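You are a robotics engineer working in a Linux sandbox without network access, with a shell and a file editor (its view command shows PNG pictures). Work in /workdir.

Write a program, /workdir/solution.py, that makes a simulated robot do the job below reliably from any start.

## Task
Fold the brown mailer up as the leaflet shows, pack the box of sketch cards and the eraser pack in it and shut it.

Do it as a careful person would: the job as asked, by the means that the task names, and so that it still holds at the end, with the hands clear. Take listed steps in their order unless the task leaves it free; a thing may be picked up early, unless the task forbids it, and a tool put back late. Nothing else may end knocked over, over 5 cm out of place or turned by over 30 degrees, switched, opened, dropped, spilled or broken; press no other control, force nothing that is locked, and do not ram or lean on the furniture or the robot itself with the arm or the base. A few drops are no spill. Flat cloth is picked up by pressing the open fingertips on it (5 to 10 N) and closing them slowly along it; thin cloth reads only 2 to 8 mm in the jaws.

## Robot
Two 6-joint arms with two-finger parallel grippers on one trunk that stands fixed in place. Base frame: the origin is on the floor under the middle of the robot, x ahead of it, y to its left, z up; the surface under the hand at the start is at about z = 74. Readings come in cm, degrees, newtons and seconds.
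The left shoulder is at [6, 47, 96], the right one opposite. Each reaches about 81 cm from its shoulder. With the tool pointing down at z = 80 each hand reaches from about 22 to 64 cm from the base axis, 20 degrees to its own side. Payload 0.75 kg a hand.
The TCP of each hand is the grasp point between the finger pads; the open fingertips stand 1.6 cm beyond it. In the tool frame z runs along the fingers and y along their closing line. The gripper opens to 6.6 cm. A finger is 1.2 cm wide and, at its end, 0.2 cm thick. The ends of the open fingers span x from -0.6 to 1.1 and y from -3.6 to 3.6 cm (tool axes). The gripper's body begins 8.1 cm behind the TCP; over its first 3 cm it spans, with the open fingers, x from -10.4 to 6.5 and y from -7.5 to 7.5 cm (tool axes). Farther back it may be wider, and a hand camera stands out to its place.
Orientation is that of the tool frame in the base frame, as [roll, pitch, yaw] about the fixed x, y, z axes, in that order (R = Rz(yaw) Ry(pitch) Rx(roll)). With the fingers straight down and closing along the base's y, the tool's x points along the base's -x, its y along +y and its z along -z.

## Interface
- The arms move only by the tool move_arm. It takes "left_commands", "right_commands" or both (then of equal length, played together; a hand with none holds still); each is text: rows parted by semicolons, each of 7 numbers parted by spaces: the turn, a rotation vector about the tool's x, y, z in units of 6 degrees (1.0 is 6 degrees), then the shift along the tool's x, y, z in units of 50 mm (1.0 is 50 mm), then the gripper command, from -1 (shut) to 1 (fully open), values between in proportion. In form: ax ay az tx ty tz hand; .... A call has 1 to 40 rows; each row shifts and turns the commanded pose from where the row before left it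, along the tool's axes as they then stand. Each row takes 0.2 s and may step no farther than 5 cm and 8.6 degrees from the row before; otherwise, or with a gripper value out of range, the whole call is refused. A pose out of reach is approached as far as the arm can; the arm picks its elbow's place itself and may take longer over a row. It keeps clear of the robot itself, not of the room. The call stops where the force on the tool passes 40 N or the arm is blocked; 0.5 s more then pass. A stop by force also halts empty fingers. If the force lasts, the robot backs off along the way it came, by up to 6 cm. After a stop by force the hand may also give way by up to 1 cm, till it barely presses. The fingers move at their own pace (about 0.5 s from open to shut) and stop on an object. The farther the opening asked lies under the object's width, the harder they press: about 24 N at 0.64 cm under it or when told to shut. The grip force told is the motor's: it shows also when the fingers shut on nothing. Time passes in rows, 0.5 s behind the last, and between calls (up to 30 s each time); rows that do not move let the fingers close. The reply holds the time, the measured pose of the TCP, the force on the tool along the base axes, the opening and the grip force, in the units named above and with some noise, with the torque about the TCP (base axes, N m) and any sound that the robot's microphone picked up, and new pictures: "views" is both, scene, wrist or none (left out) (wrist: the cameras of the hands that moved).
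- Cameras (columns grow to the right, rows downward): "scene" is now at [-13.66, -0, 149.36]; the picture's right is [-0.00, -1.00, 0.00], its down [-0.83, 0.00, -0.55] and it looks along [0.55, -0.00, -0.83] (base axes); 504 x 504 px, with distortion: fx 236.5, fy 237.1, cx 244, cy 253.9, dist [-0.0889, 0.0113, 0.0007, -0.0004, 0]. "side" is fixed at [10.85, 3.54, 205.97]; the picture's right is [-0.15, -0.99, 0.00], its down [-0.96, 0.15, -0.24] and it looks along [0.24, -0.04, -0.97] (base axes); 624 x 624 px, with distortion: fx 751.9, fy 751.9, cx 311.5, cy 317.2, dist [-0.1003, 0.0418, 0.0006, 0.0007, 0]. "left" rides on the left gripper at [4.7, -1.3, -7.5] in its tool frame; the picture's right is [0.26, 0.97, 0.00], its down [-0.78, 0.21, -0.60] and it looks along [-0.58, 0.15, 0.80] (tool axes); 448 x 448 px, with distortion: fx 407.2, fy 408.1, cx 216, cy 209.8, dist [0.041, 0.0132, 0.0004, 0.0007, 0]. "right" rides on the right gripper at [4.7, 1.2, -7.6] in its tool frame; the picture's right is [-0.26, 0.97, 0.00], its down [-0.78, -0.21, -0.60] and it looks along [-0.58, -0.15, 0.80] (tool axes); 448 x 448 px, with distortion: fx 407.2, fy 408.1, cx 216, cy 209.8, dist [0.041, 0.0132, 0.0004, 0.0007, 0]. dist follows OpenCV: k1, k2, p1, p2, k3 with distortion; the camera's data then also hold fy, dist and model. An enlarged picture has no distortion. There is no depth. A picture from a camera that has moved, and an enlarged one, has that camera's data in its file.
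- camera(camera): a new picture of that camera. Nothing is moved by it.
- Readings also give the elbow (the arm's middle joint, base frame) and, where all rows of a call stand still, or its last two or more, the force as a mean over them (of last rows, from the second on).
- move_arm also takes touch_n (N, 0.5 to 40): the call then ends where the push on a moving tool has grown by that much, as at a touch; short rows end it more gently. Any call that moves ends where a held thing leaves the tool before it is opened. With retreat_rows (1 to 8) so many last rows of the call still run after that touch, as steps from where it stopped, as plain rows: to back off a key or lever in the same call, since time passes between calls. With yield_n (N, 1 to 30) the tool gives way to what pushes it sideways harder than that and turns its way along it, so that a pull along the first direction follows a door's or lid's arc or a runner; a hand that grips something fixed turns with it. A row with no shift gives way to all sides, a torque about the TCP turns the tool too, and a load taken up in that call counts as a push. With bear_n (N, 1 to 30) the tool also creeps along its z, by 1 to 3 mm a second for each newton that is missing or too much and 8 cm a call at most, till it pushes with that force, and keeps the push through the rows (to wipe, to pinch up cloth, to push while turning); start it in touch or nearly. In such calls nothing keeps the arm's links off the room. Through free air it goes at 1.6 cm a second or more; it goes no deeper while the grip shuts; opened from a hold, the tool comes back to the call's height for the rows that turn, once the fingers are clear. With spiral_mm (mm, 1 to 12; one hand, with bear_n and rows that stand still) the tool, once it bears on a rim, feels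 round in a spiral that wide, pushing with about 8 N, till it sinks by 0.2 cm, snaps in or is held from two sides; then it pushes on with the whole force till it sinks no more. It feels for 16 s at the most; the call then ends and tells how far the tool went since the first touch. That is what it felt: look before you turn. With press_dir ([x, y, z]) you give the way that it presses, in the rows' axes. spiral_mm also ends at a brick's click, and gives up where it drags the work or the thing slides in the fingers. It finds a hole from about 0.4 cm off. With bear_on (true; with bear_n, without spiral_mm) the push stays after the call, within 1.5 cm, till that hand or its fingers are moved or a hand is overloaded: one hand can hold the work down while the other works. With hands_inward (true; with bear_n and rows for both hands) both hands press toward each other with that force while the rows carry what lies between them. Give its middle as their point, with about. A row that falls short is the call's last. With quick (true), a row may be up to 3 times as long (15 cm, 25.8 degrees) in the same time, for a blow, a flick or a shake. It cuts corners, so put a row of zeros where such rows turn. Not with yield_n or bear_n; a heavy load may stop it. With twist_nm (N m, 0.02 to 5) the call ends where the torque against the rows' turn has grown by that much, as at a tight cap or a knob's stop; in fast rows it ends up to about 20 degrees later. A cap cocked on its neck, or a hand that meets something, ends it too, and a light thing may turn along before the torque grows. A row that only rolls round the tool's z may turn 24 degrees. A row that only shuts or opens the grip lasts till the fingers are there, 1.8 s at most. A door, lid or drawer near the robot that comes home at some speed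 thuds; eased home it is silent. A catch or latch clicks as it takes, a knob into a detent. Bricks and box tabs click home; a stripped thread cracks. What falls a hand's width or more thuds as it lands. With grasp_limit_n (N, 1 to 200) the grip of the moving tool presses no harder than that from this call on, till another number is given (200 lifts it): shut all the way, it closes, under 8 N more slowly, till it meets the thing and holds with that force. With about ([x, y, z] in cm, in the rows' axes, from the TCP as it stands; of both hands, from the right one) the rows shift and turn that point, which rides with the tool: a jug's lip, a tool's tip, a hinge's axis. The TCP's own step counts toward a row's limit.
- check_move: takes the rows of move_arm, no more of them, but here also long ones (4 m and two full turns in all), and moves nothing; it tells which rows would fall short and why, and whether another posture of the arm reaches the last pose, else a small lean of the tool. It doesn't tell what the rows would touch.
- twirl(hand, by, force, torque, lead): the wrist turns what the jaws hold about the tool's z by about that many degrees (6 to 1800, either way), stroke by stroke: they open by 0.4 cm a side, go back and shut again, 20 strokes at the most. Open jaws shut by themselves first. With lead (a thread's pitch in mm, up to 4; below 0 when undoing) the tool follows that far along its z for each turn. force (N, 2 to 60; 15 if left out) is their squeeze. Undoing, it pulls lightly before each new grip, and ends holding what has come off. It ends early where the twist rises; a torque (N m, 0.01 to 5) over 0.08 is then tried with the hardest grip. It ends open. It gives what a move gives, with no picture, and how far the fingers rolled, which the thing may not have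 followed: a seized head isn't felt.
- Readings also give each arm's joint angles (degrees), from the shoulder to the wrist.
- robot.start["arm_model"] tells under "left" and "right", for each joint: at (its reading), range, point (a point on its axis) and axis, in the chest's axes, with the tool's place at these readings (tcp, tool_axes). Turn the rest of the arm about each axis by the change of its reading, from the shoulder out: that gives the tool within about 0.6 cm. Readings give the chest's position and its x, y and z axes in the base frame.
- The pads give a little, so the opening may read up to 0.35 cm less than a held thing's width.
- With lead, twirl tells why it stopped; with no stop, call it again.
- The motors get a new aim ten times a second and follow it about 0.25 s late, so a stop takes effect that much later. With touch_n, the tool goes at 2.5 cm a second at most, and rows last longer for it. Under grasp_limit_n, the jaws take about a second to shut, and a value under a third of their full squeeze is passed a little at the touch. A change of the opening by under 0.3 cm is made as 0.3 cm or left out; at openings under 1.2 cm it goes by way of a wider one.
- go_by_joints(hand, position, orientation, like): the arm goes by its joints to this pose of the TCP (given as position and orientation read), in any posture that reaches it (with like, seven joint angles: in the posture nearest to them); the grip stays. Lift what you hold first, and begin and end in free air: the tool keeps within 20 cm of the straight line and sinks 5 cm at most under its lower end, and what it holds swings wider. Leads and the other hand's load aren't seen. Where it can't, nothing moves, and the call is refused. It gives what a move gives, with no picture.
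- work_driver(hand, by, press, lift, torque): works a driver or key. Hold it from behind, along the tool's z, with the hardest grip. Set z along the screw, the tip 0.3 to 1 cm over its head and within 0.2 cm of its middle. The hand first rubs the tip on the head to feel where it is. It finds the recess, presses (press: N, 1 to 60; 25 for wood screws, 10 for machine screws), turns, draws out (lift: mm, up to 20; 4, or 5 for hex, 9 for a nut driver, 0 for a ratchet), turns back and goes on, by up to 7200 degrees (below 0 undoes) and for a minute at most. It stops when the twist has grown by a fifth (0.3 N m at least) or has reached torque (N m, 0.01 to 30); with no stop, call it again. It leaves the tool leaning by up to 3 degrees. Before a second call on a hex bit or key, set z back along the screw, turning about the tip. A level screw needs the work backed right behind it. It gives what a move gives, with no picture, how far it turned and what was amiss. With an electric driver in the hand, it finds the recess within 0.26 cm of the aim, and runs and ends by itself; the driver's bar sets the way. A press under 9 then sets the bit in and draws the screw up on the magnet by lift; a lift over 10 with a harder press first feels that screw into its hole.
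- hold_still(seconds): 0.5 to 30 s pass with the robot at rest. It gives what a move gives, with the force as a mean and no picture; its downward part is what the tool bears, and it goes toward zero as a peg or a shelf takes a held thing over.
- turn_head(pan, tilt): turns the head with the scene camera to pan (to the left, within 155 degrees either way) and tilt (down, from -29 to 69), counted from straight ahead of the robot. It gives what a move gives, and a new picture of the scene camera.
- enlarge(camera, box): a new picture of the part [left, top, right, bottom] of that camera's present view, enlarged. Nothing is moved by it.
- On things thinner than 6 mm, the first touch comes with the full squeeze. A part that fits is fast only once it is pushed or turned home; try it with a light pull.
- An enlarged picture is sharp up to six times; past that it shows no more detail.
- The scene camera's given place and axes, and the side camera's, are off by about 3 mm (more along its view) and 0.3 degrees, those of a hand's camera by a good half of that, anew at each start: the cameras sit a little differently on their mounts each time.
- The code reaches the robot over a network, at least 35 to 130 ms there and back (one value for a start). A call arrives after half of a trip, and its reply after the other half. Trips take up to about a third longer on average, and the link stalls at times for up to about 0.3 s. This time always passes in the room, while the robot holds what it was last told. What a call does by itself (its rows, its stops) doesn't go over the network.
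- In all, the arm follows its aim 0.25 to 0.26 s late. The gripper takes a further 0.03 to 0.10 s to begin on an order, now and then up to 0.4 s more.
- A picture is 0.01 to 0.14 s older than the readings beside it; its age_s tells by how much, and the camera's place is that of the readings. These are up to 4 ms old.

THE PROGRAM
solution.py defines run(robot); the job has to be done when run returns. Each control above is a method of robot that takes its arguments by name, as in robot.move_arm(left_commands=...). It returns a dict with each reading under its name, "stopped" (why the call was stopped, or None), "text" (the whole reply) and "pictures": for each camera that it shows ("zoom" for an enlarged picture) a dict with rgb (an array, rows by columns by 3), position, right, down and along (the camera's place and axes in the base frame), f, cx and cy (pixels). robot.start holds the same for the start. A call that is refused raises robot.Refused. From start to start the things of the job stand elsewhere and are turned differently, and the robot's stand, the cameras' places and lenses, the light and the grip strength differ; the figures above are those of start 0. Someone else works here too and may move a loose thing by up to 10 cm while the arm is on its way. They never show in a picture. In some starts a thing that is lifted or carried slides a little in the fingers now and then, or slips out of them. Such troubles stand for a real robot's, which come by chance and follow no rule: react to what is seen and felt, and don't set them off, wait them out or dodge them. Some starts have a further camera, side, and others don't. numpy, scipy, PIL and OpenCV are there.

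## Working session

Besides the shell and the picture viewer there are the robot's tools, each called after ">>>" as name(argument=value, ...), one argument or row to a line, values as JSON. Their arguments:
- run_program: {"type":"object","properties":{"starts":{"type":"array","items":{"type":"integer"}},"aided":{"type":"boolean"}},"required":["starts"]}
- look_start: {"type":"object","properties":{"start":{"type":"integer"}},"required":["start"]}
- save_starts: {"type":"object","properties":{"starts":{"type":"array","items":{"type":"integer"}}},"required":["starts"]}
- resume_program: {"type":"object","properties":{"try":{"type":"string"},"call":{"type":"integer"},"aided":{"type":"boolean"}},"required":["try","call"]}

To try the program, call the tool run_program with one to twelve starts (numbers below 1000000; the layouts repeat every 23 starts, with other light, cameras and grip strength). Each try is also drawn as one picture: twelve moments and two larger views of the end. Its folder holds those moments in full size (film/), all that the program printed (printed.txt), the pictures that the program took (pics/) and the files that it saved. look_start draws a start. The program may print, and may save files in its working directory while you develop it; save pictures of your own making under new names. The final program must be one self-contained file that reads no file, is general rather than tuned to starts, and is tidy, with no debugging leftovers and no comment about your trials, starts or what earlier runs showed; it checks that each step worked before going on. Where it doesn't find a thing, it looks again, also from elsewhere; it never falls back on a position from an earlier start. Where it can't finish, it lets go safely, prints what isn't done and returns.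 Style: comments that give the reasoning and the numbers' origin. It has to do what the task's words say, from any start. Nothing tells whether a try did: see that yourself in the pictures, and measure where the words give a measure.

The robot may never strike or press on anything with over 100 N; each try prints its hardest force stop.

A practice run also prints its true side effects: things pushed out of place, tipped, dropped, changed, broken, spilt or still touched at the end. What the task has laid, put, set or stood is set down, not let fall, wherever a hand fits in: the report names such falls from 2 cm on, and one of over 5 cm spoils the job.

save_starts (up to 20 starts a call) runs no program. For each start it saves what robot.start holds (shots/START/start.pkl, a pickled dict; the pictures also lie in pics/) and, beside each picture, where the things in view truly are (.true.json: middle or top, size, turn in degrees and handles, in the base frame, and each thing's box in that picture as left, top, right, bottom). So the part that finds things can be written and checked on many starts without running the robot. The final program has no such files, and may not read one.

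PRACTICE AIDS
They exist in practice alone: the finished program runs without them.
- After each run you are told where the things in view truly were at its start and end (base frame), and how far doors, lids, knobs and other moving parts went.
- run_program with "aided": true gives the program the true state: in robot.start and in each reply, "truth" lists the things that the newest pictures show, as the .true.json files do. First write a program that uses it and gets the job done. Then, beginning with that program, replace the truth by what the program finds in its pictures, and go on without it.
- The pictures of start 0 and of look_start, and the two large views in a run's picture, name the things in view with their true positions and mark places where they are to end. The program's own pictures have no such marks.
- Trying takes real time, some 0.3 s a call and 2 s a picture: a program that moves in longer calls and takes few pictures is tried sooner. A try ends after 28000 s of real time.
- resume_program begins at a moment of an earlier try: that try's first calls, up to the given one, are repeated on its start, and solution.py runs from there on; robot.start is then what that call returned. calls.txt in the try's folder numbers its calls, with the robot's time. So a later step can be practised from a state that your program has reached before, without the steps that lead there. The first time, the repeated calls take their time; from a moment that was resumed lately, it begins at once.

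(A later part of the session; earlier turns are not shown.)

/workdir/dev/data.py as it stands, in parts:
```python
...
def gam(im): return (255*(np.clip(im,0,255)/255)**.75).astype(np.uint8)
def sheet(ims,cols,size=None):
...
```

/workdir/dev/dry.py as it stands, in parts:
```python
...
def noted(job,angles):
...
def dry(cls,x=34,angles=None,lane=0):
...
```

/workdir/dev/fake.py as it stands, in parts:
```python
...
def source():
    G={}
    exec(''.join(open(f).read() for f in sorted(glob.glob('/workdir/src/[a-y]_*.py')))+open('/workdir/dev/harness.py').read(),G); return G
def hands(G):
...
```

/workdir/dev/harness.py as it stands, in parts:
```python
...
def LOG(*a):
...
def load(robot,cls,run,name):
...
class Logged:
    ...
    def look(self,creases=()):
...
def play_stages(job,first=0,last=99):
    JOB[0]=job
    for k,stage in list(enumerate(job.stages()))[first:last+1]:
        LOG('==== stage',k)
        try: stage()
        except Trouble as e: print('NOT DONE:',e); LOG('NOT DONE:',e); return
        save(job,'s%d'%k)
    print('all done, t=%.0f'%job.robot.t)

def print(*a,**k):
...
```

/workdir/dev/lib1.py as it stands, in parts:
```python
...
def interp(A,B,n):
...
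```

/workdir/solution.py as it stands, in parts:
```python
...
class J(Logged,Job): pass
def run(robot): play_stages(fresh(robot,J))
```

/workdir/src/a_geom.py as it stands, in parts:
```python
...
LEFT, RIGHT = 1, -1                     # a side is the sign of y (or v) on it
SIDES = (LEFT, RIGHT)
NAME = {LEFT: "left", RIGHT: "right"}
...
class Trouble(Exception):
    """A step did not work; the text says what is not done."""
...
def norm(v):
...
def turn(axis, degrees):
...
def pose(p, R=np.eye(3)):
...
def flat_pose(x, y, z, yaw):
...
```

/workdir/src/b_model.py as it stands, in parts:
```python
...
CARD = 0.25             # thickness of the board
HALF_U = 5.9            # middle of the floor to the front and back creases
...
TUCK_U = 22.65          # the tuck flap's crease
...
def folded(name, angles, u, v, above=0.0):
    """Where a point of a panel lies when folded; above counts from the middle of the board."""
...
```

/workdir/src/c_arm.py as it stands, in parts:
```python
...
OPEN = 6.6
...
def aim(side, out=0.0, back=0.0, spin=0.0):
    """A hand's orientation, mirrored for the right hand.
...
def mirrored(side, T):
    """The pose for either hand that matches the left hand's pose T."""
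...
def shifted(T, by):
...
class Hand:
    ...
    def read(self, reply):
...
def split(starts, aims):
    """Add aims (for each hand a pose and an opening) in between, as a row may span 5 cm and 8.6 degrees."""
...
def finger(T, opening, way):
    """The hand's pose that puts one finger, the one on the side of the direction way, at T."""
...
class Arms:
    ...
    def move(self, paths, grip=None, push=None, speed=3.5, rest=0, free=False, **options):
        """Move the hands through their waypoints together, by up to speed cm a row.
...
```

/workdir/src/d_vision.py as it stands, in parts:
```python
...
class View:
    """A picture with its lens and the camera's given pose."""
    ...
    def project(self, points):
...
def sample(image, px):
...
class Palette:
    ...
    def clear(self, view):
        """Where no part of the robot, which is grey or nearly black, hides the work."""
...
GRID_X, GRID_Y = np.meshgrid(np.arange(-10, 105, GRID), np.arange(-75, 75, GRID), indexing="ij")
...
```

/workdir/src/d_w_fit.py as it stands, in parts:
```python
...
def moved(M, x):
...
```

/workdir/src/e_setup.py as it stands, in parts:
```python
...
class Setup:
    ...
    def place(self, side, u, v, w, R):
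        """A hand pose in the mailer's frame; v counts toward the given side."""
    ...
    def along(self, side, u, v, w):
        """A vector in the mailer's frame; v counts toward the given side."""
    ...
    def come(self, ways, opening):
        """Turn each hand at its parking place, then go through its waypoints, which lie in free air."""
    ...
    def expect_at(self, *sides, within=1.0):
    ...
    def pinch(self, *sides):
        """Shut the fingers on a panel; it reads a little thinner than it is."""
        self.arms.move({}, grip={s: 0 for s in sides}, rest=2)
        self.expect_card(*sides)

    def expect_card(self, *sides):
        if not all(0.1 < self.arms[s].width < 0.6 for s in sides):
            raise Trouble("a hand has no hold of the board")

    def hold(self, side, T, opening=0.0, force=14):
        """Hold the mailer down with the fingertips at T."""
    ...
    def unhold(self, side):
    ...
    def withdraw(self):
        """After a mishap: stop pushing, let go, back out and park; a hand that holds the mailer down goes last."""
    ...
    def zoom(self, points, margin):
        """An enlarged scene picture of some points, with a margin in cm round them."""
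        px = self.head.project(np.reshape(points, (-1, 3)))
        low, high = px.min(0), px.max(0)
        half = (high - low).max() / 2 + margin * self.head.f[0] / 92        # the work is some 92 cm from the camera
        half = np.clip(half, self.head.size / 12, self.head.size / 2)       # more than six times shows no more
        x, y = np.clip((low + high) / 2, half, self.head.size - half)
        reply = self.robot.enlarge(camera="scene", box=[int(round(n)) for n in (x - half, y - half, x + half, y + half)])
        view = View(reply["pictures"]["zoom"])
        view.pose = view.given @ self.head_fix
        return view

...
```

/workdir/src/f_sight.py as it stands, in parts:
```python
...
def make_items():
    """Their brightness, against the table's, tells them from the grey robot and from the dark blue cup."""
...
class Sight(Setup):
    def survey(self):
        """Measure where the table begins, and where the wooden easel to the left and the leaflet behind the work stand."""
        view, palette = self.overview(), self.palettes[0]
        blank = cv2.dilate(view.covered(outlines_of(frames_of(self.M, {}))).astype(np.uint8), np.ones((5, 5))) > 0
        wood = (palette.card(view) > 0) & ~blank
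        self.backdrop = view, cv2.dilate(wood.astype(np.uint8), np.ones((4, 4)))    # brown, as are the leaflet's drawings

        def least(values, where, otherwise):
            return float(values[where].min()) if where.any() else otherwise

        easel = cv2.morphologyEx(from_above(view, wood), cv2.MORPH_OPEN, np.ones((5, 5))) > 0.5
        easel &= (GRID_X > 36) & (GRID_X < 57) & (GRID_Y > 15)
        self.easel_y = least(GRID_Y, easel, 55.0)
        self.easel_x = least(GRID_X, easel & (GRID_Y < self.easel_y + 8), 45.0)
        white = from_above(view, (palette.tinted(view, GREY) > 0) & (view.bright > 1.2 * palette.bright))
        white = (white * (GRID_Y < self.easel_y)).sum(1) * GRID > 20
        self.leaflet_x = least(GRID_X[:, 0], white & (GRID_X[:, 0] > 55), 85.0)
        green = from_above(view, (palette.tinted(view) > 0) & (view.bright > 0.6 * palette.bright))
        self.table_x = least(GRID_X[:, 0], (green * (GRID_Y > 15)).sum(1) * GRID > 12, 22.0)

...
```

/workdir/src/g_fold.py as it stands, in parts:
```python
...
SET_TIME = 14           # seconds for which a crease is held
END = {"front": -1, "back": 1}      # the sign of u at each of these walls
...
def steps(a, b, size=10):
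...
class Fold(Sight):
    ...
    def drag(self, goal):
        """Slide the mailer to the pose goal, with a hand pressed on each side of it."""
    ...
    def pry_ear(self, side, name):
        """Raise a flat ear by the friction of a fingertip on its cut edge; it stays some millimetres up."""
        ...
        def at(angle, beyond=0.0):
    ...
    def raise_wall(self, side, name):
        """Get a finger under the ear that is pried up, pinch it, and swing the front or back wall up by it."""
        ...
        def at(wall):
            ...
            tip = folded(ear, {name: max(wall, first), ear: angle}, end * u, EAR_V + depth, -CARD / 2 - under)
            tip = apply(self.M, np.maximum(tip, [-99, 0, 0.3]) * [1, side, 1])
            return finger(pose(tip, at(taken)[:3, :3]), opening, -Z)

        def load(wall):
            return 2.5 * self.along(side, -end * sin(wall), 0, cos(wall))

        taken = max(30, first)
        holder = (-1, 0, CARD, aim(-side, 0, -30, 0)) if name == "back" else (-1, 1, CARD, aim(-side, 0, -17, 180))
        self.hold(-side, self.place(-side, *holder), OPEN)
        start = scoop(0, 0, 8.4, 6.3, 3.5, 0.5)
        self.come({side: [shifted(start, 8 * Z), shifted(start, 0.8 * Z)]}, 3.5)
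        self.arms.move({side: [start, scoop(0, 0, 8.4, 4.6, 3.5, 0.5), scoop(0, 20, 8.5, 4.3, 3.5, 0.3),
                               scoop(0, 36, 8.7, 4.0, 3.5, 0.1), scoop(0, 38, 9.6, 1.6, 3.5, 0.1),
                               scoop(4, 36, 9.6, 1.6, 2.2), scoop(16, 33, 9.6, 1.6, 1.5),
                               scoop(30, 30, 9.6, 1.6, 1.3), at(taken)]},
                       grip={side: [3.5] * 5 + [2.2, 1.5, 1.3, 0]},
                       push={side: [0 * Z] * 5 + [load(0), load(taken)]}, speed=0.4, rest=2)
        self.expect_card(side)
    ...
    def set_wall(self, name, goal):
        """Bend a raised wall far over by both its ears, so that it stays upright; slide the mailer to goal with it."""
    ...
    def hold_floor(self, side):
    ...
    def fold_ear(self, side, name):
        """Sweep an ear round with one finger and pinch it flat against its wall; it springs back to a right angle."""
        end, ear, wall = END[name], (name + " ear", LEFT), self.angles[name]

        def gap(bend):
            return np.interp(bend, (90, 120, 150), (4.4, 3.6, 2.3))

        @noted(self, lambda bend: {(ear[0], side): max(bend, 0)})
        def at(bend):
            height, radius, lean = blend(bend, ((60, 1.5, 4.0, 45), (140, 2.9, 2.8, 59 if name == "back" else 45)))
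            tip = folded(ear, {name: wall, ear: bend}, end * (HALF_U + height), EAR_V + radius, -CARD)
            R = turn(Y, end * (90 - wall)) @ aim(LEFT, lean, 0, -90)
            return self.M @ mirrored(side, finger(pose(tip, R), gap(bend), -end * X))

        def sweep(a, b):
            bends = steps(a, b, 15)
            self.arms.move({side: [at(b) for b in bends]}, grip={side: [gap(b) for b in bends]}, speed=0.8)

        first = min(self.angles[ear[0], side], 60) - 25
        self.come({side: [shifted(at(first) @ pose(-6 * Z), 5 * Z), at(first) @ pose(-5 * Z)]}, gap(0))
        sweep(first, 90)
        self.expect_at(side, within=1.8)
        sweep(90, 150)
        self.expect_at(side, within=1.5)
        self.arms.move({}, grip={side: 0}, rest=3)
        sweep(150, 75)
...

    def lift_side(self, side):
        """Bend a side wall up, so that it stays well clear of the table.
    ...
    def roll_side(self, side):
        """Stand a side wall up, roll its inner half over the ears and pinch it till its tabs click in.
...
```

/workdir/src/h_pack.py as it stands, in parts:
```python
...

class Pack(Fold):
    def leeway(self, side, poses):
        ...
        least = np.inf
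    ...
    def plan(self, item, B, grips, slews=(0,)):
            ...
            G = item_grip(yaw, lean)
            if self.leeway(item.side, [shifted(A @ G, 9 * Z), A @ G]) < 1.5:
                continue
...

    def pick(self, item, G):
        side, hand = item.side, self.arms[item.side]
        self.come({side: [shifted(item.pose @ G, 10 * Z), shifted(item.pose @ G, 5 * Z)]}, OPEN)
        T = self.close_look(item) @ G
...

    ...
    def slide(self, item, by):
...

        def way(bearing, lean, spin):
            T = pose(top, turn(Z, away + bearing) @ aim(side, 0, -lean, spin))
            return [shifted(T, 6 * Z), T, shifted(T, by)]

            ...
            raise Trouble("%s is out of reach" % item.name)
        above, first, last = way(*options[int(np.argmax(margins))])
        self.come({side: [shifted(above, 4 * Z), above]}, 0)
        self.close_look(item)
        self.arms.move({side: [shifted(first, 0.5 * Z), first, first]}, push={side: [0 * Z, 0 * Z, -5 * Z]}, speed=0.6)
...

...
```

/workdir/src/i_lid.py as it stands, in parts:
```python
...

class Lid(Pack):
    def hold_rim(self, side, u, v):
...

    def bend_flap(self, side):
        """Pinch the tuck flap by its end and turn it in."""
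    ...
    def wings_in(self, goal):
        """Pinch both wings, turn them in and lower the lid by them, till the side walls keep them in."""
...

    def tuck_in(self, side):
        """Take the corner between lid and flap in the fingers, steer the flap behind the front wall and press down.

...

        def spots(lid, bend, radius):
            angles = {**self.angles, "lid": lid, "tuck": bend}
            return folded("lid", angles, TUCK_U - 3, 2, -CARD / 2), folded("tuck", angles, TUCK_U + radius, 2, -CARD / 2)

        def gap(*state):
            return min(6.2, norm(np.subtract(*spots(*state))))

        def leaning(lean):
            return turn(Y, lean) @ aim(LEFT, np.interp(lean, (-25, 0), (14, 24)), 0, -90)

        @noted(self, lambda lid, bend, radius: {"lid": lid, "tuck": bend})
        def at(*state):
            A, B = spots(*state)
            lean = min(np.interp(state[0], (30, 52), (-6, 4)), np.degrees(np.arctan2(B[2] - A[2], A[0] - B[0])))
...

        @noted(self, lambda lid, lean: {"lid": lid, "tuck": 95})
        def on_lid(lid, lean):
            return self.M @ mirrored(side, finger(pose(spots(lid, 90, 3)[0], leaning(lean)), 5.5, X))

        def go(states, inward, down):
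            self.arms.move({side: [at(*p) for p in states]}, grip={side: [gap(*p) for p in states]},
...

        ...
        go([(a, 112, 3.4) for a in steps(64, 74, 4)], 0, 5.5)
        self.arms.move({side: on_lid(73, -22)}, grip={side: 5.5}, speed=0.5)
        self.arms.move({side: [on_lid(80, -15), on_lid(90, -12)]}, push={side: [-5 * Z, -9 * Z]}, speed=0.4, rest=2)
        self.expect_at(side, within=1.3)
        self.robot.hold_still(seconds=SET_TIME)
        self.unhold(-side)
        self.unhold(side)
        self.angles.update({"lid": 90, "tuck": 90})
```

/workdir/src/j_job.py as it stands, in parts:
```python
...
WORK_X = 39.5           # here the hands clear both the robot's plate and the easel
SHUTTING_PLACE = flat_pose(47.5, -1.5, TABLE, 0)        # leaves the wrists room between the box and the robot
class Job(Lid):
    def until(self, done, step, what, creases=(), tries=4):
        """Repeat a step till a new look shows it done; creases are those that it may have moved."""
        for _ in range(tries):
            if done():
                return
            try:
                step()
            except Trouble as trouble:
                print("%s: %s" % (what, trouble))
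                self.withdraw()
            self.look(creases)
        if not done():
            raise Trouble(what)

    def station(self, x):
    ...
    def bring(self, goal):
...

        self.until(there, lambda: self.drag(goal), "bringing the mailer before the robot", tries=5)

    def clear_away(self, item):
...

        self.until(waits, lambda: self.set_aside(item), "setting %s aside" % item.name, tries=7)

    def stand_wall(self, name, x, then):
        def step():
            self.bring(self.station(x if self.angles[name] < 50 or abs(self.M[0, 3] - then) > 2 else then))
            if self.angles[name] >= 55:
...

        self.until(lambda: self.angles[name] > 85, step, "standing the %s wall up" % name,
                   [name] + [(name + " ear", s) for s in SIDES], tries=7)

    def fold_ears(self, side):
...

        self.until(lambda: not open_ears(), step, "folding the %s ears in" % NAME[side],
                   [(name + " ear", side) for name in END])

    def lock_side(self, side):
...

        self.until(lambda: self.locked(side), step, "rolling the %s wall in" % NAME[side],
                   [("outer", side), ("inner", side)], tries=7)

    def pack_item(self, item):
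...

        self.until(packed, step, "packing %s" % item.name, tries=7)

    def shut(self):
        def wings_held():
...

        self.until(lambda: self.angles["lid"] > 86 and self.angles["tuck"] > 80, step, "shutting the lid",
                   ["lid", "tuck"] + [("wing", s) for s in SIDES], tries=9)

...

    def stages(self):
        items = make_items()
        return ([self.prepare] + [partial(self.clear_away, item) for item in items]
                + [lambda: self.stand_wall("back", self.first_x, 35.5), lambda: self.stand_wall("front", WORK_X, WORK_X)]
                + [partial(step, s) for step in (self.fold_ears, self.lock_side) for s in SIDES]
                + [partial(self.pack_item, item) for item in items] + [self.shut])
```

```bash
cd /workdir && cat > /tmp/d2.py <<'EOF'
ONLY[:]=['foot','board']
for xe,ye in((43.5,24.2),(37.6,24.2),(37.6,28.6)):
    print('=====',xe,ye); lane=max(-5.5,ye-34)
    OBST.clear(); OBST.update(foot=(flat_pose(xe+7,ye+15,74,0),(14,30,5)),board=(flat_pose(xe+10.5,ye+15,74,0),(9,30,16.5)))
    j=dry(Job,33.5,lane=lane)
    j.pry_ear(RIGHT,'back'); j.raise_wall(RIGHT,'back'); j.set_wall('back',j.station(35.5)); j.drag(j.station(39.5))
    j.pry_ear(RIGHT,'front'); j.raise_wall(RIGHT,'front'); j.set_wall('front',j.station(39.5))
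    for s in SIDES: j.hold_floor(-s); j.fold_ear(s,'front'); j.fold_ear(s,'back'); j.unhold(-s)
    for s in SIDES: j.lift_side(s); j.roll_side(s)
    j.bend_flap(RIGHT); j.wings_in(SHUTTING_PLACE); j.tuck_in(RIGHT)
EOF
time dev/dry.py < /tmp/d2.py
```

```text
===== 43.5 24.2
come:870<set_wall [34] l:board=2.2@30 l:foot=1.6@32
set_wall:1298< [6] l:foot=1.5@2 l:board=2.7@0
pinch:882<set_wall [4] l:foot=2.1@0
set_wall:1304< [4] l:foot=1.4@3 l:board=1.2@3
swing:1294<set_wall [28] l:foot=1.4@0 l:board=1.2@0
swing:1294<set_wall [22] l:foot=1.5@21 l:board=2.0@21
set_wall:1308< [4] l:foot=1.5@0 l:board=2.0@0
leave:864<set_wall [11] l:foot=-1.0@0 l:board=1.6@2
come:870<fold_ear [13] l:board=-1.0@12 l:foot=2.8@12
sweep:1331<fold_ear [25] l:board=-1.0@8
sweep:1331<fold_ear [7] l:board=1.7@6
fold_ear:1339< [4] l:board=1.7@0
sweep:1331<fold_ear [9] l:board=1.7@0
leave:864<fold_ear [12] l:board=1.3@4
come:870<lift_side [47] l:board=1.5@46
lift_side:1361< [4] l:board=1.5@0
lift_side:1364< [6] l:board=1.5@0
lift_side:1365< [7] l:board=1.8@0
lift_side:1366< [15] l:board=2.6@0
lift_side:1367< [11] l:board=1.8@10
leave:864<lift_side [11] l:board=2.7@0
come:870<hold_rim [35] l:board=0.9@32
hold_rim:1602<tuck_in [8] l:board=1.0@0
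leave:864<unhold [13] l:board=1.0@0
===== 37.6 24.2
come:870<set_wall [34] l:board=-1.7@32 l:foot=-0.9@32
set_wall:1298< [6] l:foot=-1.1@2 l:board=-1.7@4
pinch:882<set_wall [4] l:foot=1.4@0 l:board=-1.7@0
set_wall:1304< [4] l:foot=1.4@3 l:board=-2.4@3
swing:1294<set_wall [28] l:foot=1.4@0 l:board=-2.4@0
swing:1294<set_wall [22] l:board=-2.0@21 l:foot=1.5@21
set_wall:1308< [4] l:foot=1.5@0 l:board=-2.0@0
leave:864<set_wall [11] l:foot=-1.4@0 l:board=-2.1@2
come:870<set_wall [56] l:foot=1.3@54
set_wall:1298< [6] l:foot=1.0@4
pinch:882<set_wall [4] l:foot=1.7@0
set_wall:1304< [4] l:foot=1.7@0
swing:1294<set_wall [28] l:foot=1.7@0 l:board=1.8@24
swing:1294<set_wall [22] l:board=1.9@2
leave:864<fold_ear [11] l:board=2.2@4
come:870<fold_ear [13] l:board=-1.1@12 l:foot=2.8@12
sweep:1331<fold_ear [25] l:board=-1.5@16
sweep:1331<fold_ear [7] l:board=-0.3@0
fold_ear:1339< [4] l:board=0.5@0
sweep:1331<fold_ear [9] l:board=-0.6@8
leave:864<fold_ear [12] l:board=-0.8@0
come:870<lift_side [47] l:board=-2.0@46 l:foot=0.2@46
lift_side:1361< [4] l:foot=-1.0@3 l:board=-2.0@0
lift_side:1364< [6] l:foot=-1.0@0 l:board=-1.6@0
lift_side:1365< [7] l:foot=-0.4@0 l:board=0.0@0
lift_side:1366< [15] l:foot=1.4@0 l:board=1.2@0
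lift_side:1367< [11] l:foot=2.6@6 l:board=0.9@10
leave:864<lift_side [11] l:board=2.7@0
come:870<roll_side [25] l:board=-0.5@22 l:foot=0.6@24
roll_side:1406< [30] l:foot=0.6@4 l:board=-0.5@0
come:870<hold_rim [35] l:board=-0.2@34
hold_rim:1602<tuck_in [8] l:board=0.2@0
leave:864<unhold [13] l:board=0.8@0
===== 37.6 28.6
come:870<set_wall [34] l:board=-0.8@32 l:foot=0.7@32
set_wall:1298< [6] l:foot=1.5@0 l:board=-0.7@0
pinch:882<set_wall [4] l:board=1.6@0
set_wall:1304< [4] l:board=1.6@3
swing:1294<set_wall [28] l:board=1.5@2
swing:1294<set_wall [22] l:board=1.7@21
set_wall:1308< [4] l:board=1.7@0
leave:864<set_wall [11] l:foot=2.4@2 l:board=-1.4@2
come:870<set_wall [56] l:foot=1.3@54
set_wall:1298< [6] l:foot=1.9@0
come:870<fold_ear [13] l:board=1.2@12
sweep:1331<fold_ear [25] l:board=1.1@2
leave:864<fold_ear [12] l:board=1.2@2
come:870<lift_side [47] l:board=1.6@46 l:foot=1.2@46
lift_side:1361< [4] l:foot=0.2@3 l:board=1.6@3
lift_side:1364< [6] l:foot=0.5@0 l:board=2.0@0
lift_side:1365< [7] l:foot=2.9@0
come:870<roll_side [25] l:board=1.2@22 l:foot=0.6@24
roll_side:1406< [30] l:foot=0.6@0 l:board=1.8@0
come:870<hold_rim [35] l:board=2.7@32
real	0m48.102s
user	0m47.968s
sys	0m0.063s
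```

```bash
cd /workdir && cat > /tmp/c3.py <<'EOF'
exec(open('/workdir/dev/vt.py').read())
ims=[]
for s in range(12):
    st=pickle.load(open('/workdir/shots/%d/start.pkl'%s,'rb')); p=st['pictures']; v=View(p.get('side',p['scene']))
    xs,ys=np.meshgrid(np.linspace(85,15,280),np.linspace(75,-25,400),indexing='ij')
    im=gam(np.nan_to_num(sample(v.rgb.astype(np.float32),v.project(np.dstack([xs,ys,0*xs+74]))))).copy()
    for x in range(20,85,10): cv2.line(im,(0,(85-x)*4),(8,(85-x)*4),(255,255,0))
    for y in range(-20,75,10): cv2.line(im,((75-y)*4,272),((75-y)*4,280),(255,255,0))
    cv2.putText(im,'%d %s'%(s,'side' if 'side' in p else ''),(10,14),0,.5,(255,255,0),1); ims.append(im)
sheet(ims,3)
EOF
python3 /tmp/c3.py
```

```text
(no output)
```

View /workdir/pics/m.png

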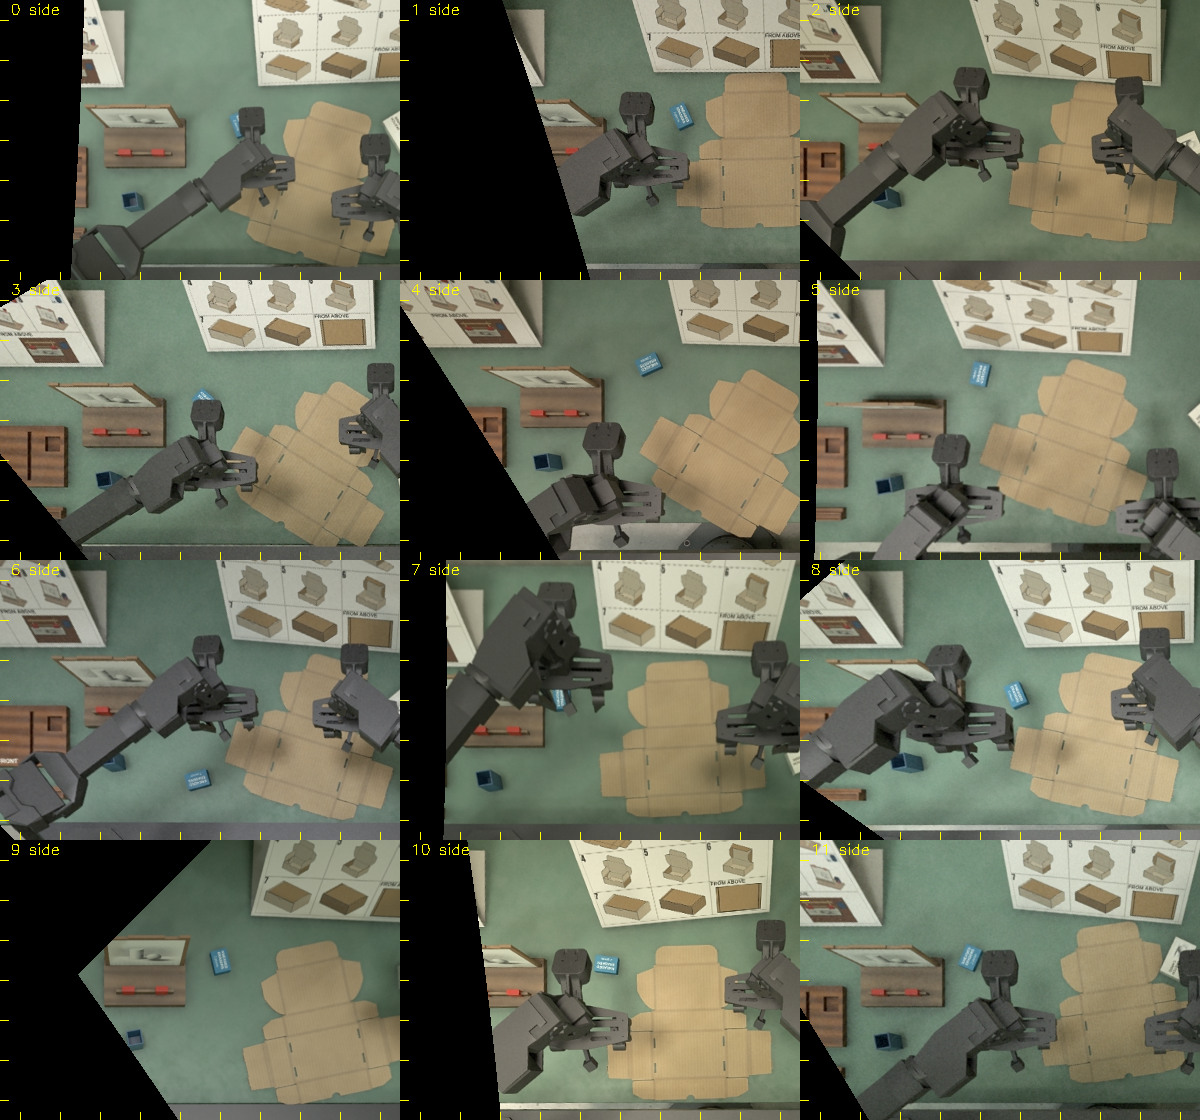

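```bash
cd /workdir && cat > /tmp/d2.py <<'EOF'
import os
xe,ye,lane=map(float,os.environ['A'].split())
ONLY[:]=os.environ.get('O','foot board').split()
print('=====',xe,ye,lane)
OBST.clear(); OBST.update(foot=(flat_pose(xe+6.5,ye+10,74,0),(13,20,2.2)),board=(flat_pose(xe+9.7,ye+10,74,0),(2,19,16.5)))
j=dry(Job,33.5,lane=lane)
j.pry_ear(RIGHT,'back'); j.raise_wall(RIGHT,'back'); j.set_wall('back',j.station(35.5)); j.drag(j.station(39.5))
j.pry_ear(RIGHT,'front'); j.raise_wall(RIGHT,'front'); j.set_wall('front',j.station(39.5))
for s in SIDES: j.hold_floor(-s); j.fold_ear(s,'front'); j.fold_ear(s,'back'); j.unhold(-s)
for s in SIDES: j.lift_side(s); j.roll_side(s)
j.bend_flap(RIGHT); j.wings_in(SHUTTING_PLACE); j.tuck_in(RIGHT)
EOF
f() { dev/dry.py < /tmp/d2.py | grep -E "=====|=(-|0\.)" ; }
(A="37.6 24.2 -5.5" f; A="37.6 28.6 -5.5" f;  A="43.5 24.2 -5.5" f; A="48 24.2 -5.5" f) > /tmp/o1 & (A="37.6 24.2 -8.5" O="foot board reach limit plate pitch" f; A="37.6 24.2 -5.5" O="reach limit plate pitch" f) > /tmp/o2; wait; cat /tmp/o1 /tmp/o2
```

```text
===== 37.6 24.2 -5.5
come:870<set_wall [34] l:board=-0.2@32 l:foot=1.9@32
set_wall:1298< [6] l:foot=0.6@4 l:board=-0.1@4
pinch:882<set_wall [4] l:foot=1.4@0 l:board=-0.0@0
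set_wall:1304< [4] l:foot=1.4@3 l:board=-1.0@3
swing:1294<set_wall [28] l:foot=1.4@0 l:board=-1.0@0
swing:1294<set_wall [22] l:foot=1.5@21 l:board=-0.6@21
set_wall:1308< [4] l:foot=1.5@0 l:board=-0.6@0
leave:864<set_wall [11] l:foot=0.9@0 l:board=-0.6@0
come:870<fold_ear [13] l:board=-0.1@12
sweep:1331<fold_ear [25] l:board=-0.8@12
sweep:1331<fold_ear [7] l:board=0.6@0
sweep:1331<fold_ear [9] l:board=0.4@8
leave:864<fold_ear [12] l:board=0.2@2
come:870<lift_side [47] l:board=-0.7@46 l:foot=2.6@46
lift_side:1361< [4] l:foot=1.0@3 l:board=-0.7@0
lift_side:1364< [6] l:foot=1.0@5 l:board=-0.3@0
come:870<hold_rim [35] l:board=0.3@32
hold_rim:1602<tuck_in [8] l:board=0.7@0
===== 37.6 28.6 -5.5
come:870<set_wall [34] l:board=0.5@32 l:foot=2.3@32
set_wall:1298< [6] l:foot=1.7@0 l:board=0.4@0
leave:864<set_wall [11] l:board=0.2@0
===== 43.5 24.2 -5.5
come:870<fold_ear [13] l:board=-0.0@12
sweep:1331<fold_ear [25] l:board=-0.1@2
===== 48.0 24.2 -5.5
===== 37.6 24.2 -8.5
come:870<hold [34] l:reach=0.5@29 l:limit2=6.9@32
hold:892<raise_wall [6] l:reach=0.7@2 l:limit2=5.5@2
leave:864<unhold [17] l:reach=0.7@4 l:limit2=5.5@0
come:870<set_wall [34] l:board=0.2@32 l:foot=2.0@32
set_wall:1298< [6] l:foot=1.7@0 l:board=0.2@2
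leave:864<set_wall [11] l:foot=1.6@0 l:board=-0.1@0
come:870<hold [33] l:reach=-2.5@28 l:limit2=-3.7@31
hold:892<raise_wall [6] l:reach=-2.0@2 l:limit2=-5.0@2
leave:864<unhold [17] l:reach=-2.4@4 l:limit2=-5.0@0 l:limit3=-88.4@16
come:870<set_wall [61] l:limit3=-115.2@33 l:foot=3.0@60
set_wall:1298< [6] l:limit3=-103.8@0 l:foot=2.2@2
pinch:882<set_wall [4] l:limit3=-95.1@0
set_wall:1304< [4] l:limit3=-95.1@0
swing:1294<set_wall [28] l:limit3=-95.1@0
swing:1294<set_wall [22] l:limit3=-93.5@21
set_wall:1308< [4] l:limit3=-93.5@0
leave:864<set_wall [11] l:limit3=-115.3@6
come:870<fold_ear [43] l:limit3=-108.9@0
sweep:1331<fold_ear [25] l:limit3=-101.6@0
sweep:1331<fold_ear [7] l:limit3=-80.3@0
fold_ear:1339< [4] l:limit3=-77.0@0
sweep:1331<fold_ear [9] l:limit3=-82.1@8
leave:864<fold_ear [12] l:limit3=-103.3@7
come:870<fold_ear [14] l:limit3=-99.9@0 l:board=1.2@12
sweep:1331<fold_ear [25] l:limit3=-65.5@20 l:board=0.6@12
sweep:1331<fold_ear [7] l:limit3=-64.4@0
fold_ear:1339< [4] l:limit3=-60.1@0
sweep:1331<fold_ear [9] l:limit3=-65.3@8 l:board=2.8@8
leave:864<fold_ear [12] l:limit3=-101.6@10 l:board=1.3@0
come:870<hold [48] l:limit3=-100.9@0
hold:892<hold_floor [5] l:limit3=-50.0@0
leave:864<unhold [16] l:limit3=-93.4@15
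come:870<lift_side [59] l:limit3=-102.1@51 l:board=1.2@58 l:foot=3.0@58
lift_side:1361< [4] l:limit3=-95.6@0 l:foot=1.0@3 l:board=1.2@0
lift_side:1364< [6] l:limit3=-94.6@0 l:foot=1.1@0 l:board=1.6@0
lift_side:1365< [8] l:limit3=-91.5@0 l:foot=2.5@0
lift_side:1366< [15] l:limit3=-90.0@0
lift_side:1367< [11] l:limit3=-92.8@10 l:board=2.9@10
leave:864<lift_side [11] l:limit3=-97.7@8
come:870<roll_side [27] l:limit3=-105.7@18 l:board=2.2@24
roll_side:1406< [30] l:limit3=-99.9@0 l:board=2.2@0
roll_side:1406< [12] l:limit3=-75.4@0
roll_side:1406< [10] l:limit3=-63.5@0
roll_side:1406< [5] l:limit3=-34.3@4
roll_side:1409< [2] l:limit3=-33.0@0
roll_side:1412< [2] l:limit3=-31.8@0
roll_side:1413< [6] l:limit3=-43.6@3
roll_side:1418< [8] l:limit3=-41.2@0 l:reach=0.6@5
roll_side:1419< [3] l:limit3=-36.6@0
roll_side:1420< [2] l:limit3=-36.6@0
leave:864<roll_side [13] l:limit3=-77.7@12
come:870<lift_side [35] l:limit3=-82.4@13 l:limit6=-32.4@32
lift_side:1361< [4] l:limit3=-34.2@3
pinch:882<lift_side [4] l:limit3=-34.2@0
lift_side:1363< [4] l:limit3=-38.6@3
lift_side:1365< [7] l:limit3=-37.2@0
lift_side:1368< [3] l:limit3=-34.2@0
leave:864<lift_side [14] l:limit3=-82.4@13 l:limit6=-32.4@1
come:870<hold [19] l:limit3=-93.4@2
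hold:892<hold_floor [5] l:limit3=-50.0@0
leave:864<unhold [16] l:limit3=-93.4@15
come:870<hold_rim [13] l:limit3=-89.7@1
hold_rim:1602<bend_flap [8] l:limit3=-62.6@0
leave:864<unhold [14] l:limit3=-89.3@13
come:870<wings_in [50] l:limit3=-95.9@39
wings_in:1636< [4] l:limit3=-59.5@0
pinch:882<wings_in [4] l:limit3=-57.2@0
wings_in:1639< [18] l:limit3=-56.8@0
wings_in:1640< [20] l:limit3=-69.8@11
wings_in:1644< [19] l:limit3=-76.1@14
wings_in:1646< [1] l:limit3=-74.5@0
wings_in:1647< [2] l:limit3=-74.5@0
leave:864<wings_in [11] l:limit3=-126.3@10 l:plate/wrist=-0.7@0 r:plate/wrist=-0.7@0
come:870<hold_rim [53] l:limit3=-131.6@7 l:board=0.3@50
hold_rim:1602<tuck_in [8] l:limit3=-57.0@0 l:board=0.7@0
leave:864<unhold [13] l:limit3=-89.3@12 l:board=1.3@0
===== 37.6 24.2 -5.5
come:870<hold [32] l:reach=0.2@27 l:limit2=8.9@30
hold:892<raise_wall [6] l:reach=0.7@2 l:limit2=7.7@2
leave:864<unhold [16] l:reach=0.3@4 l:limit2=7.7@0
leave:864<wings_in [11] l:plate/wrist=-0.7@0 r:plate/wrist=-0.7@0
```

```bash
cd /workdir && python3 - <<'EOF'
import re
def sub(f,a,b,n=1):
    p='src/'+f; s=open(p).read(); assert s.count(a)==n,(f,a,s.count(a)); open(p,'w').write(s.replace(a,b))
sub('g_fold.py','''        self.come({side: [shifted(at(first) @ pose(-6 * Z), 5 * Z), at(first) @ pose(-5 * Z)]}, gap(0))
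        sweep(first, 90)
''','''        wide = shifted(at(first), self.along(side, 1.3 * end, 0, 0))        # well behind the ear's far end
        self.come({side: [shifted(wide @ pose(-6 * Z), 5 * Z), wide @ pose(-5 * Z)]}, gap(0))
        self.arms.move({side: wide}, speed=1)
        self.expect_at(side, within=1.2)
        sweep(first, 90)
''')
sub('g_fold.py','''        holder = (-1, 0, CARD, aim(-side, 0, -30, 0)) if name == "back" else (-1, 1, CARD, aim(-side, 0, -17, 180))
        self.hold(-side, self.place(-side, *holder), OPEN)
''','''        v, R = (0, aim(-side, 0, -30, 0)) if name == "back" else (1, aim(-side, 0, -17, 180))
        self.hold(-side, self.place(-side, -1, v + side * self.lane / 4, CARD, R), OPEN)       # near the end of its reach
''')
sub('e_setup.py','''        if not all(0.1 < self.arms[s].width < 0.6 for s in sides):''','''        if not all(0.1 < self.arms[s].width < 1.0 for s in sides):''')
sub('e_setup.py','''        """Shut the fingers on a panel; it reads a little thinner than it is."""''','''        """Shut the fingers on a panel; it reads a little thinner than it is, or thicker while it lies askew."""''')
sub('f_sight.py','(GRID_X > 36) & (GRID_X < 57)','(GRID_X > 30) & (GRID_X < 57)')
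sub('h_pack.py','''class Pack(Fold):''','''def viewpoint(T):
    """From here the hand's camera has in view what the fingers are to touch at T."""
    return T @ pose([1.5, 0, -5])


class Pack(Fold):''')
sub('h_pack.py','[shifted(A @ G, 9 * Z), A @ G]','[shifted(viewpoint(A @ G), 5 * Z), viewpoint(A @ G), A @ G]')
sub('h_pack.py','[shifted(item.pose @ G, 10 * Z), shifted(item.pose @ G, 5 * Z)]','[shifted(viewpoint(item.pose @ G), 5 * Z), viewpoint(item.pose @ G)]')
sub('h_pack.py','''            return [shifted(T, 6 * Z), T, shifted(T, by)]''','''            return [shifted(viewpoint(T), 4 * Z), viewpoint(T), T, shifted(T, by)]''')
sub('h_pack.py','''        above, first, last = way(*options[int(np.argmax(margins))])
        self.come({side: [shifted(above, 4 * Z), above]}, 0)
''','''        *above, first, last = way(*options[int(np.argmax(margins))])
        self.come({side: above}, 0)
''')
sub('i_lid.py','''        def spots(lid, bend, radius):
            angles = {**self.angles, "lid": lid, "tuck": bend}
            return folded("lid", angles, TUCK_U - 3, 2, -CARD / 2), folded("tuck", angles, TUCK_U + radius, 2, -CARD / 2)

        def gap(*state):
            return min(6.2, norm(np.subtract(*spots(*state))))

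        def leaning(lean):
            return turn(Y, lean) @ aim(LEFT, np.interp(lean, (-25, 0), (14, 24)), 0, -90)
''','''        def gap(*state):
            return min(6.2, norm(np.subtract(*self.spots(*state))))
''')
sub('i_lid.py','A, B = spots(*state)','A, B = self.spots(*state)')
sub('i_lid.py','''        @noted(self, lambda lid, lean: {"lid": lid, "tuck": 95})
        def on_lid(lid, lean):
            return self.M @ mirrored(side, finger(pose(spots(lid, 90, 3)[0], leaning(lean)), 5.5, X))

''','')
sub('i_lid.py','''        self.arms.move({side: on_lid(73, -22)}, grip={side: 5.5}, speed=0.5)
        self.arms.move({side: [on_lid(80, -15), on_lid(90, -12)]}, push={side: [-5 * Z, -9 * Z]}, speed=0.4, rest=2)
        self.expect_at(side, within=1.3)
        self.robot.hold_still(seconds=SET_TIME)
        self.unhold(-side)
        self.unhold(side)
        self.angles.update({"lid": 90, "tuck": 90})
''','''        self.arms.move({side: self.on_lid(side, 73)}, grip={side: 5.5}, speed=0.5)
        self.press_lid(side, 73)
        self.unhold(-side)
        self.unhold(side)

    def press_lid(self, side, first):
        lids = steps(first, 90, 6)
        self.arms.move({side: [self.on_lid(side, a) for a in lids]}, speed=0.4, rest=2,
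                       push={side: [-np.interp(a, (80, 90), (5, 9)) * Z for a in lids]})
        self.angles.update({"lid": 90, "tuck": 90})
        self.expect_at(side, within=1.3)
        self.robot.hold_still(seconds=SET_TIME)

    def press_again(self, side):
        """The flap is in, but the lid stands proud."""
        start = self.on_lid(side, self.angles["lid"])
        self.come({side: [shifted(start, 5 * Z), shifted(start, 1.2 * Z)]}, 5.5)
        self.press_lid(side, self.angles["lid"])
        self.unhold(side)
''')
sub('i_lid.py','''    def tuck_in(self, side):''','''    def spots(self, lid, bend, radius):
        """Where the two fingers touch the outer faces of lid and flap."""
        angles = {**self.angles, "lid": lid, "tuck": bend}
        return folded("lid", angles, TUCK_U - 3, 2, -CARD / 2), folded("tuck", angles, TUCK_U + radius, 2, -CARD / 2)

    def on_lid(self, side, lid):
        T = pose(self.spots(lid, 90, 3)[0], leaning(np.interp(lid, (73, 80, 90), (-22, -15, -12))))
        return self.M @ mirrored(side, finger(T, 5.5, X))

    def tuck_in(self, side):''')
sub('i_lid.py','''class Lid(Pack):''','''def leaning(back):
    """A left hand whose fingers close along u; it leans out, away from the hand that holds the box."""
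    return turn(Y, back) @ aim(LEFT, np.interp(back, (-25, 0), (14, 24)), 0, -90)


class Lid(Pack):''')
sub('j_job.py','''        def step():
            if wings_held():''','''        def flap_inside():
            u, _, w = folded("tuck", self.angles, 27.3, 0)      # its tip
            return u > -HALF_U - 0.6 and w < 4.8

        def step():
            if flap_inside():
                self.press_again(RIGHT)
            elif wings_held():''')
sub('j_job.py','self.angles["lid"] > 86 and self.angles["tuck"] > 80','self.angles["lid"] > 87 and flap_inside()')
sub('j_job.py','''    def stages(self):
        items = make_items()
        return ([self.prepare] + [partial(self.clear_away, item) for item in items]
                + [lambda: self.stand_wall("back", self.first_x, 35.5), lambda: self.stand_wall("front", WORK_X, WORK_X)]
                + [partial(step, s) for step in (self.fold_ears, self.lock_side) for s in SIDES]
                + [partial(self.pack_item, item) for item in items] + [self.shut])
''','''    def stages(self):
        items = make_items()
        return ([("finding the mailer", self.prepare)]
                + [("setting %s aside" % item.name, partial(self.clear_away, item)) for item in items]
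                + [("standing the back wall up", lambda: self.stand_wall("back", self.first_x, 35.5)),
                   ("standing the front wall up", lambda: self.stand_wall("front", WORK_X, WORK_X))]
                + [("folding the %s ears in" % NAME[s], partial(self.fold_ears, s)) for s in SIDES]
                + [("rolling the %s wall in" % NAME[s], partial(self.lock_side, s)) for s in SIDES]
                + [("packing %s" % item.name, partial(self.pack_item, item)) for item in items]
                + [("shutting the lid", self.shut)])
''')
sub('j_job.py','''    def until(self, done, step, what, creases=(), tries=4):
        """Repeat a step till a new look shows it done; creases are those that it may have moved."""
        for _ in range(tries):
            if done():
                return
            try:
                step()
            except Trouble as trouble:
                print("%s: %s" % (what, trouble))
                self.withdraw()
            self.look(creases)
        if not done():
            raise Trouble(what)
''','''    def until(self, done, step, creases=(), tries=7):
        """Repeat a step till a new look shows it done; creases are those that it may have moved."""
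        for _ in range(tries):
            if done():
                return
            try:
                step()
            except Trouble as trouble:
                print("Looking again, as %s." % trouble)
                self.withdraw()
            self.look(creases)
        if not done():
            raise Trouble("a step did not work in %d tries" % tries)
''')
sub('j_job.py',', "bringing the mailer before the robot", tries=5)',', tries=4)')
sub('j_job.py',', "setting %s aside" % item.name, tries=7)',')')
sub('j_job.py','''step, "standing the %s wall up" % name,
                   [name] + [(name + " ear", s) for s in SIDES], tries=7)''','''step, [name] + [(name + " ear", s) for s in SIDES])''')
sub('j_job.py','''step, "folding the %s ears in" % NAME[side],
                   [(name + " ear", side) for name in END])''','''step, [(name + " ear", side) for name in END])''')
sub('j_job.py','''step, "rolling the %s wall in" % NAME[side],
                   [("outer", side), ("inner", side)], tries=7)''','''step, [("outer", side), ("inner", side)])''')
sub('j_job.py',', "packing %s" % item.name, tries=7)',')')
sub('j_job.py','''step, "shutting the lid",
''','''step,
''')
open('src/z_run.py','w').write('''def run(robot):
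    job = Job(robot)
    stages = job.stages()
    for k, (_, stage) in enumerate(stages):
        try:
            stage()
        except Exception as trouble:        # whatever it is, the hands have to let go and get clear
            with contextlib.suppress(Exception):
                job.withdraw()
            print("Stopped, as %s. Not done: %s." % (trouble, "; ".join(what for what, _ in stages[k:])))
            return
    print("The mailer is folded, packed and shut.")
''')
p='dev/harness.py'; s=open(p).read()
s=s.replace("for k,stage in list(enumerate(job.stages()))","for k,(_,stage) in list(enumerate(job.stages()))").replace("print('NOT DONE:',e); LOG('NOT DONE:',e); return","print('NOT DONE:',e); return")
open(p,'w').write(s)
EOF
sed -n 1,200p src/j_job.py | sed -n 10,125p; A="43.5 28.6 -5.5" O="foot board reach limit plate pitch HH" dev/dry.py < /tmp/d2.py | grep -E "=====|=(-|0\.)"; cat /tmp/d1.py | head -30
```

```text
    def until(self, done, step, creases=(), tries=7):
        """Repeat a step till a new look shows it done; creases are those that it may have moved."""
        for _ in range(tries):
            if done():
                return
            try:
                step()
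            except Trouble as trouble:
                print("Looking again, as %s." % trouble)
                self.withdraw()
            self.look(creases)
        if not done():
            raise Trouble("a step did not work in %d tries" % tries)

    def station(self, x):
        return flat_pose(x, self.lane, TABLE, 0)

    def bring(self, goal):
        """Get the mailer square to the robot, at a place where both hands have room."""
        def there():
            return norm(self.M[:3, 3] - goal[:3, 3]) < 1.6 and abs(yaw_of(self.M)) < 4.5

        self.until(there, lambda: self.drag(goal), tries=4)

    def clear_away(self, item):
        def waits():
            self.find(item)
            A, B = item.pose, self.waiting_place(item)
            return norm(A[:2, 3] - B[:2, 3]) < 3 and not item.on_edge

        self.until(waits, lambda: self.set_aside(item))

    def stand_wall(self, name, x, then):
        def step():
            self.bring(self.station(x if self.angles[name] < 50 or abs(self.M[0, 3] - then) > 2 else then))
            if self.angles[name] >= 55:
                return self.set_wall(name, self.station(then))
            if self.angles[name] < 6:
                self.pry_ear(RIGHT, name)
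            self.raise_wall(RIGHT, name)

        self.until(lambda: self.angles[name] > 85, step, [name] + [(name + " ear", s) for s in SIDES])

    def fold_ears(self, side):
        def open_ears():
            return [name for name in END if self.angles[name + " ear", side] < 78]

        def step():
            self.bring(self.station(WORK_X))
            self.hold_floor(-side)
            for name in open_ears():
                self.fold_ear(side, name)
            self.unhold(-side)

        self.until(lambda: not open_ears(), step, [(name + " ear", side) for name in END])

    def lock_side(self, side):
        def step():
            self.bring(self.station(WORK_X))
            (self.lift_side if self.angles["outer", side] < 27 else self.roll_side)(side)

        self.until(lambda: self.locked(side), step, [("outer", side), ("inner", side)])

    def pack_item(self, item):
        def packed():
            self.find(item)
            u, v, _ = apply(inv(self.M) @ item.pose, CORNERS * item.size).T
            return not item.on_edge and np.abs(v).max() < 8.0 and -5.3 < u.min() and u.max() < 6.2      # clear of wings and flap

        def step():
            self.bring(self.station(WORK_X))
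            self.pack(item)

        self.until(packed, step)

    def shut(self):
        def wings_held():
            return self.angles["lid"] > 18 and min(self.angles["wing", s] for s in SIDES) > 65

        def flap_inside():
            u, _, w = folded("tuck", self.angles, 27.3, 0)      # its tip
            return u > -HALF_U - 0.6 and w < 4.8

        def step():
            if flap_inside():
                self.press_again(RIGHT)
            elif wings_held():
                self.bring(SHUTTING_PLACE)
                self.tuck_in(RIGHT)
            elif self.angles["tuck"] < 35:
                self.bring(self.station(WORK_X))
                self.bend_flap(RIGHT)
            else:
                if norm(self.M[:3, 3] - SHUTTING_PLACE[:3, 3]) > 2:
                    self.bring(self.station(WORK_X))
                self.wings_in(SHUTTING_PLACE)

        self.until(lambda: self.angles["lid"] > 87 and flap_inside(), step,
                   ["lid", "tuck"] + [("wing", s) for s in SIDES], tries=9)

    def prepare(self):
        self.calibrate()
        self.survey()
        # The work stays on the robot's middle line, or right of it where the easel stands near.
        self.lane = float(np.clip(self.easel_y - 34, -5.5, 0))
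        self.first_x = float(np.clip(self.M[0, 3] + 1, 32.5, 34))       # the flat lid must stop short of the leaflet

    def stages(self):
        items = make_items()
        return ([("finding the mailer", self.prepare)]
                + [("setting %s aside" % item.name, partial(self.clear_away, item)) for item in items]
                + [("standing the back wall up", lambda: self.stand_wall("back", self.first_x, 35.5)),
                   ("standing the front wall up", lambda: self.stand_wall("front", WORK_X, WORK_X))]
                + [("folding the %s ears in" % NAME[s], partial(self.fold_ears, s)) for s in SIDES]
                + [("rolling the %s wall in" % NAME[s], partial(self.lock_side, s)) for s in SIDES]
                + [("packing %s" % item.name, partial(self.pack_item, item)) for item in items]
===== 43.5 28.6 -5.5
roll_side:1409< [10] HH/rail/cam=0.6@9
roll_side:1409< [5] HH/rail/cam=0.7@0
roll_side:1421< [8] HH/rail/cam=0.9@6
roll_side:1409< [10] HH/cam/rail=0.9@9
roll_side:1409< [5] HH/cam/rail=0.9@0
leave:864<wings_in [11] l:plate/wrist=-0.7@0 r:plate/wrist=-0.7@0 HH/rail/rail=1.9@0
import time
exec(open('/workdir/dev/layouts.py').read())
YE=[28.5,24.6,40,34.2,24.2,38.6,38,38,37,29,39,40]; XE={4:48}; XL={0:64.4,1:67.6,3:67.6,4:69.2,5:67.2,11:66}
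ONLY[:]=['reach','limit','pitch','plate','table','jump','easel','board']
for k,(m,c,e) in enumerate(LAY):
    j=dry(Job,lane=float(np.clip(YE[k]-34,-5.5,0))); j.easel_y=YE[k]; j.easel_x=XE.get(k,43.2); j.leaflet_x=XL.get(k,65); j.M=flat_pose(m[0],m[1],74,m[2]+90)
    OBST.clear(); OBST['easel']=(flat_pose(j.easel_x+6.5,j.easel_y+12,74,0),(13,24,5)); OBST['board']=(flat_pose(j.easel_x+10,j.easel_y+12,74,0),(6,24,16))
    j.arms.quiet=False
    for it,p in zip(make_items(),(c,e)):
        it.pose=flat_pose(p[0],p[1],74,p[2])
        for n in range(3):
            out=[]
            j.pick=lambda item,G_,j=j:(out.append(('grip',round(yaw_of(G_)),round(np.degrees(np.arccos(-G_[2,2]))))),Job.pick(j,item,G_))
            j.put=lambda item,T,spare=0,j=j:(out.append(P3(T)),Job.put(j,item,T))
            def sl(item,by,j=j): out.append(('slide',by)); Job.slide(j,item,by); item.pose=shifted(item.pose,by)
            j.slide=sl; t=time.time()
            try: j.set_aside(it)
            except Trouble as e_: out.append(str(e_))
            print('==',k,it.name[4:10],p,out)
            if out[0][0]!='slide': break
```

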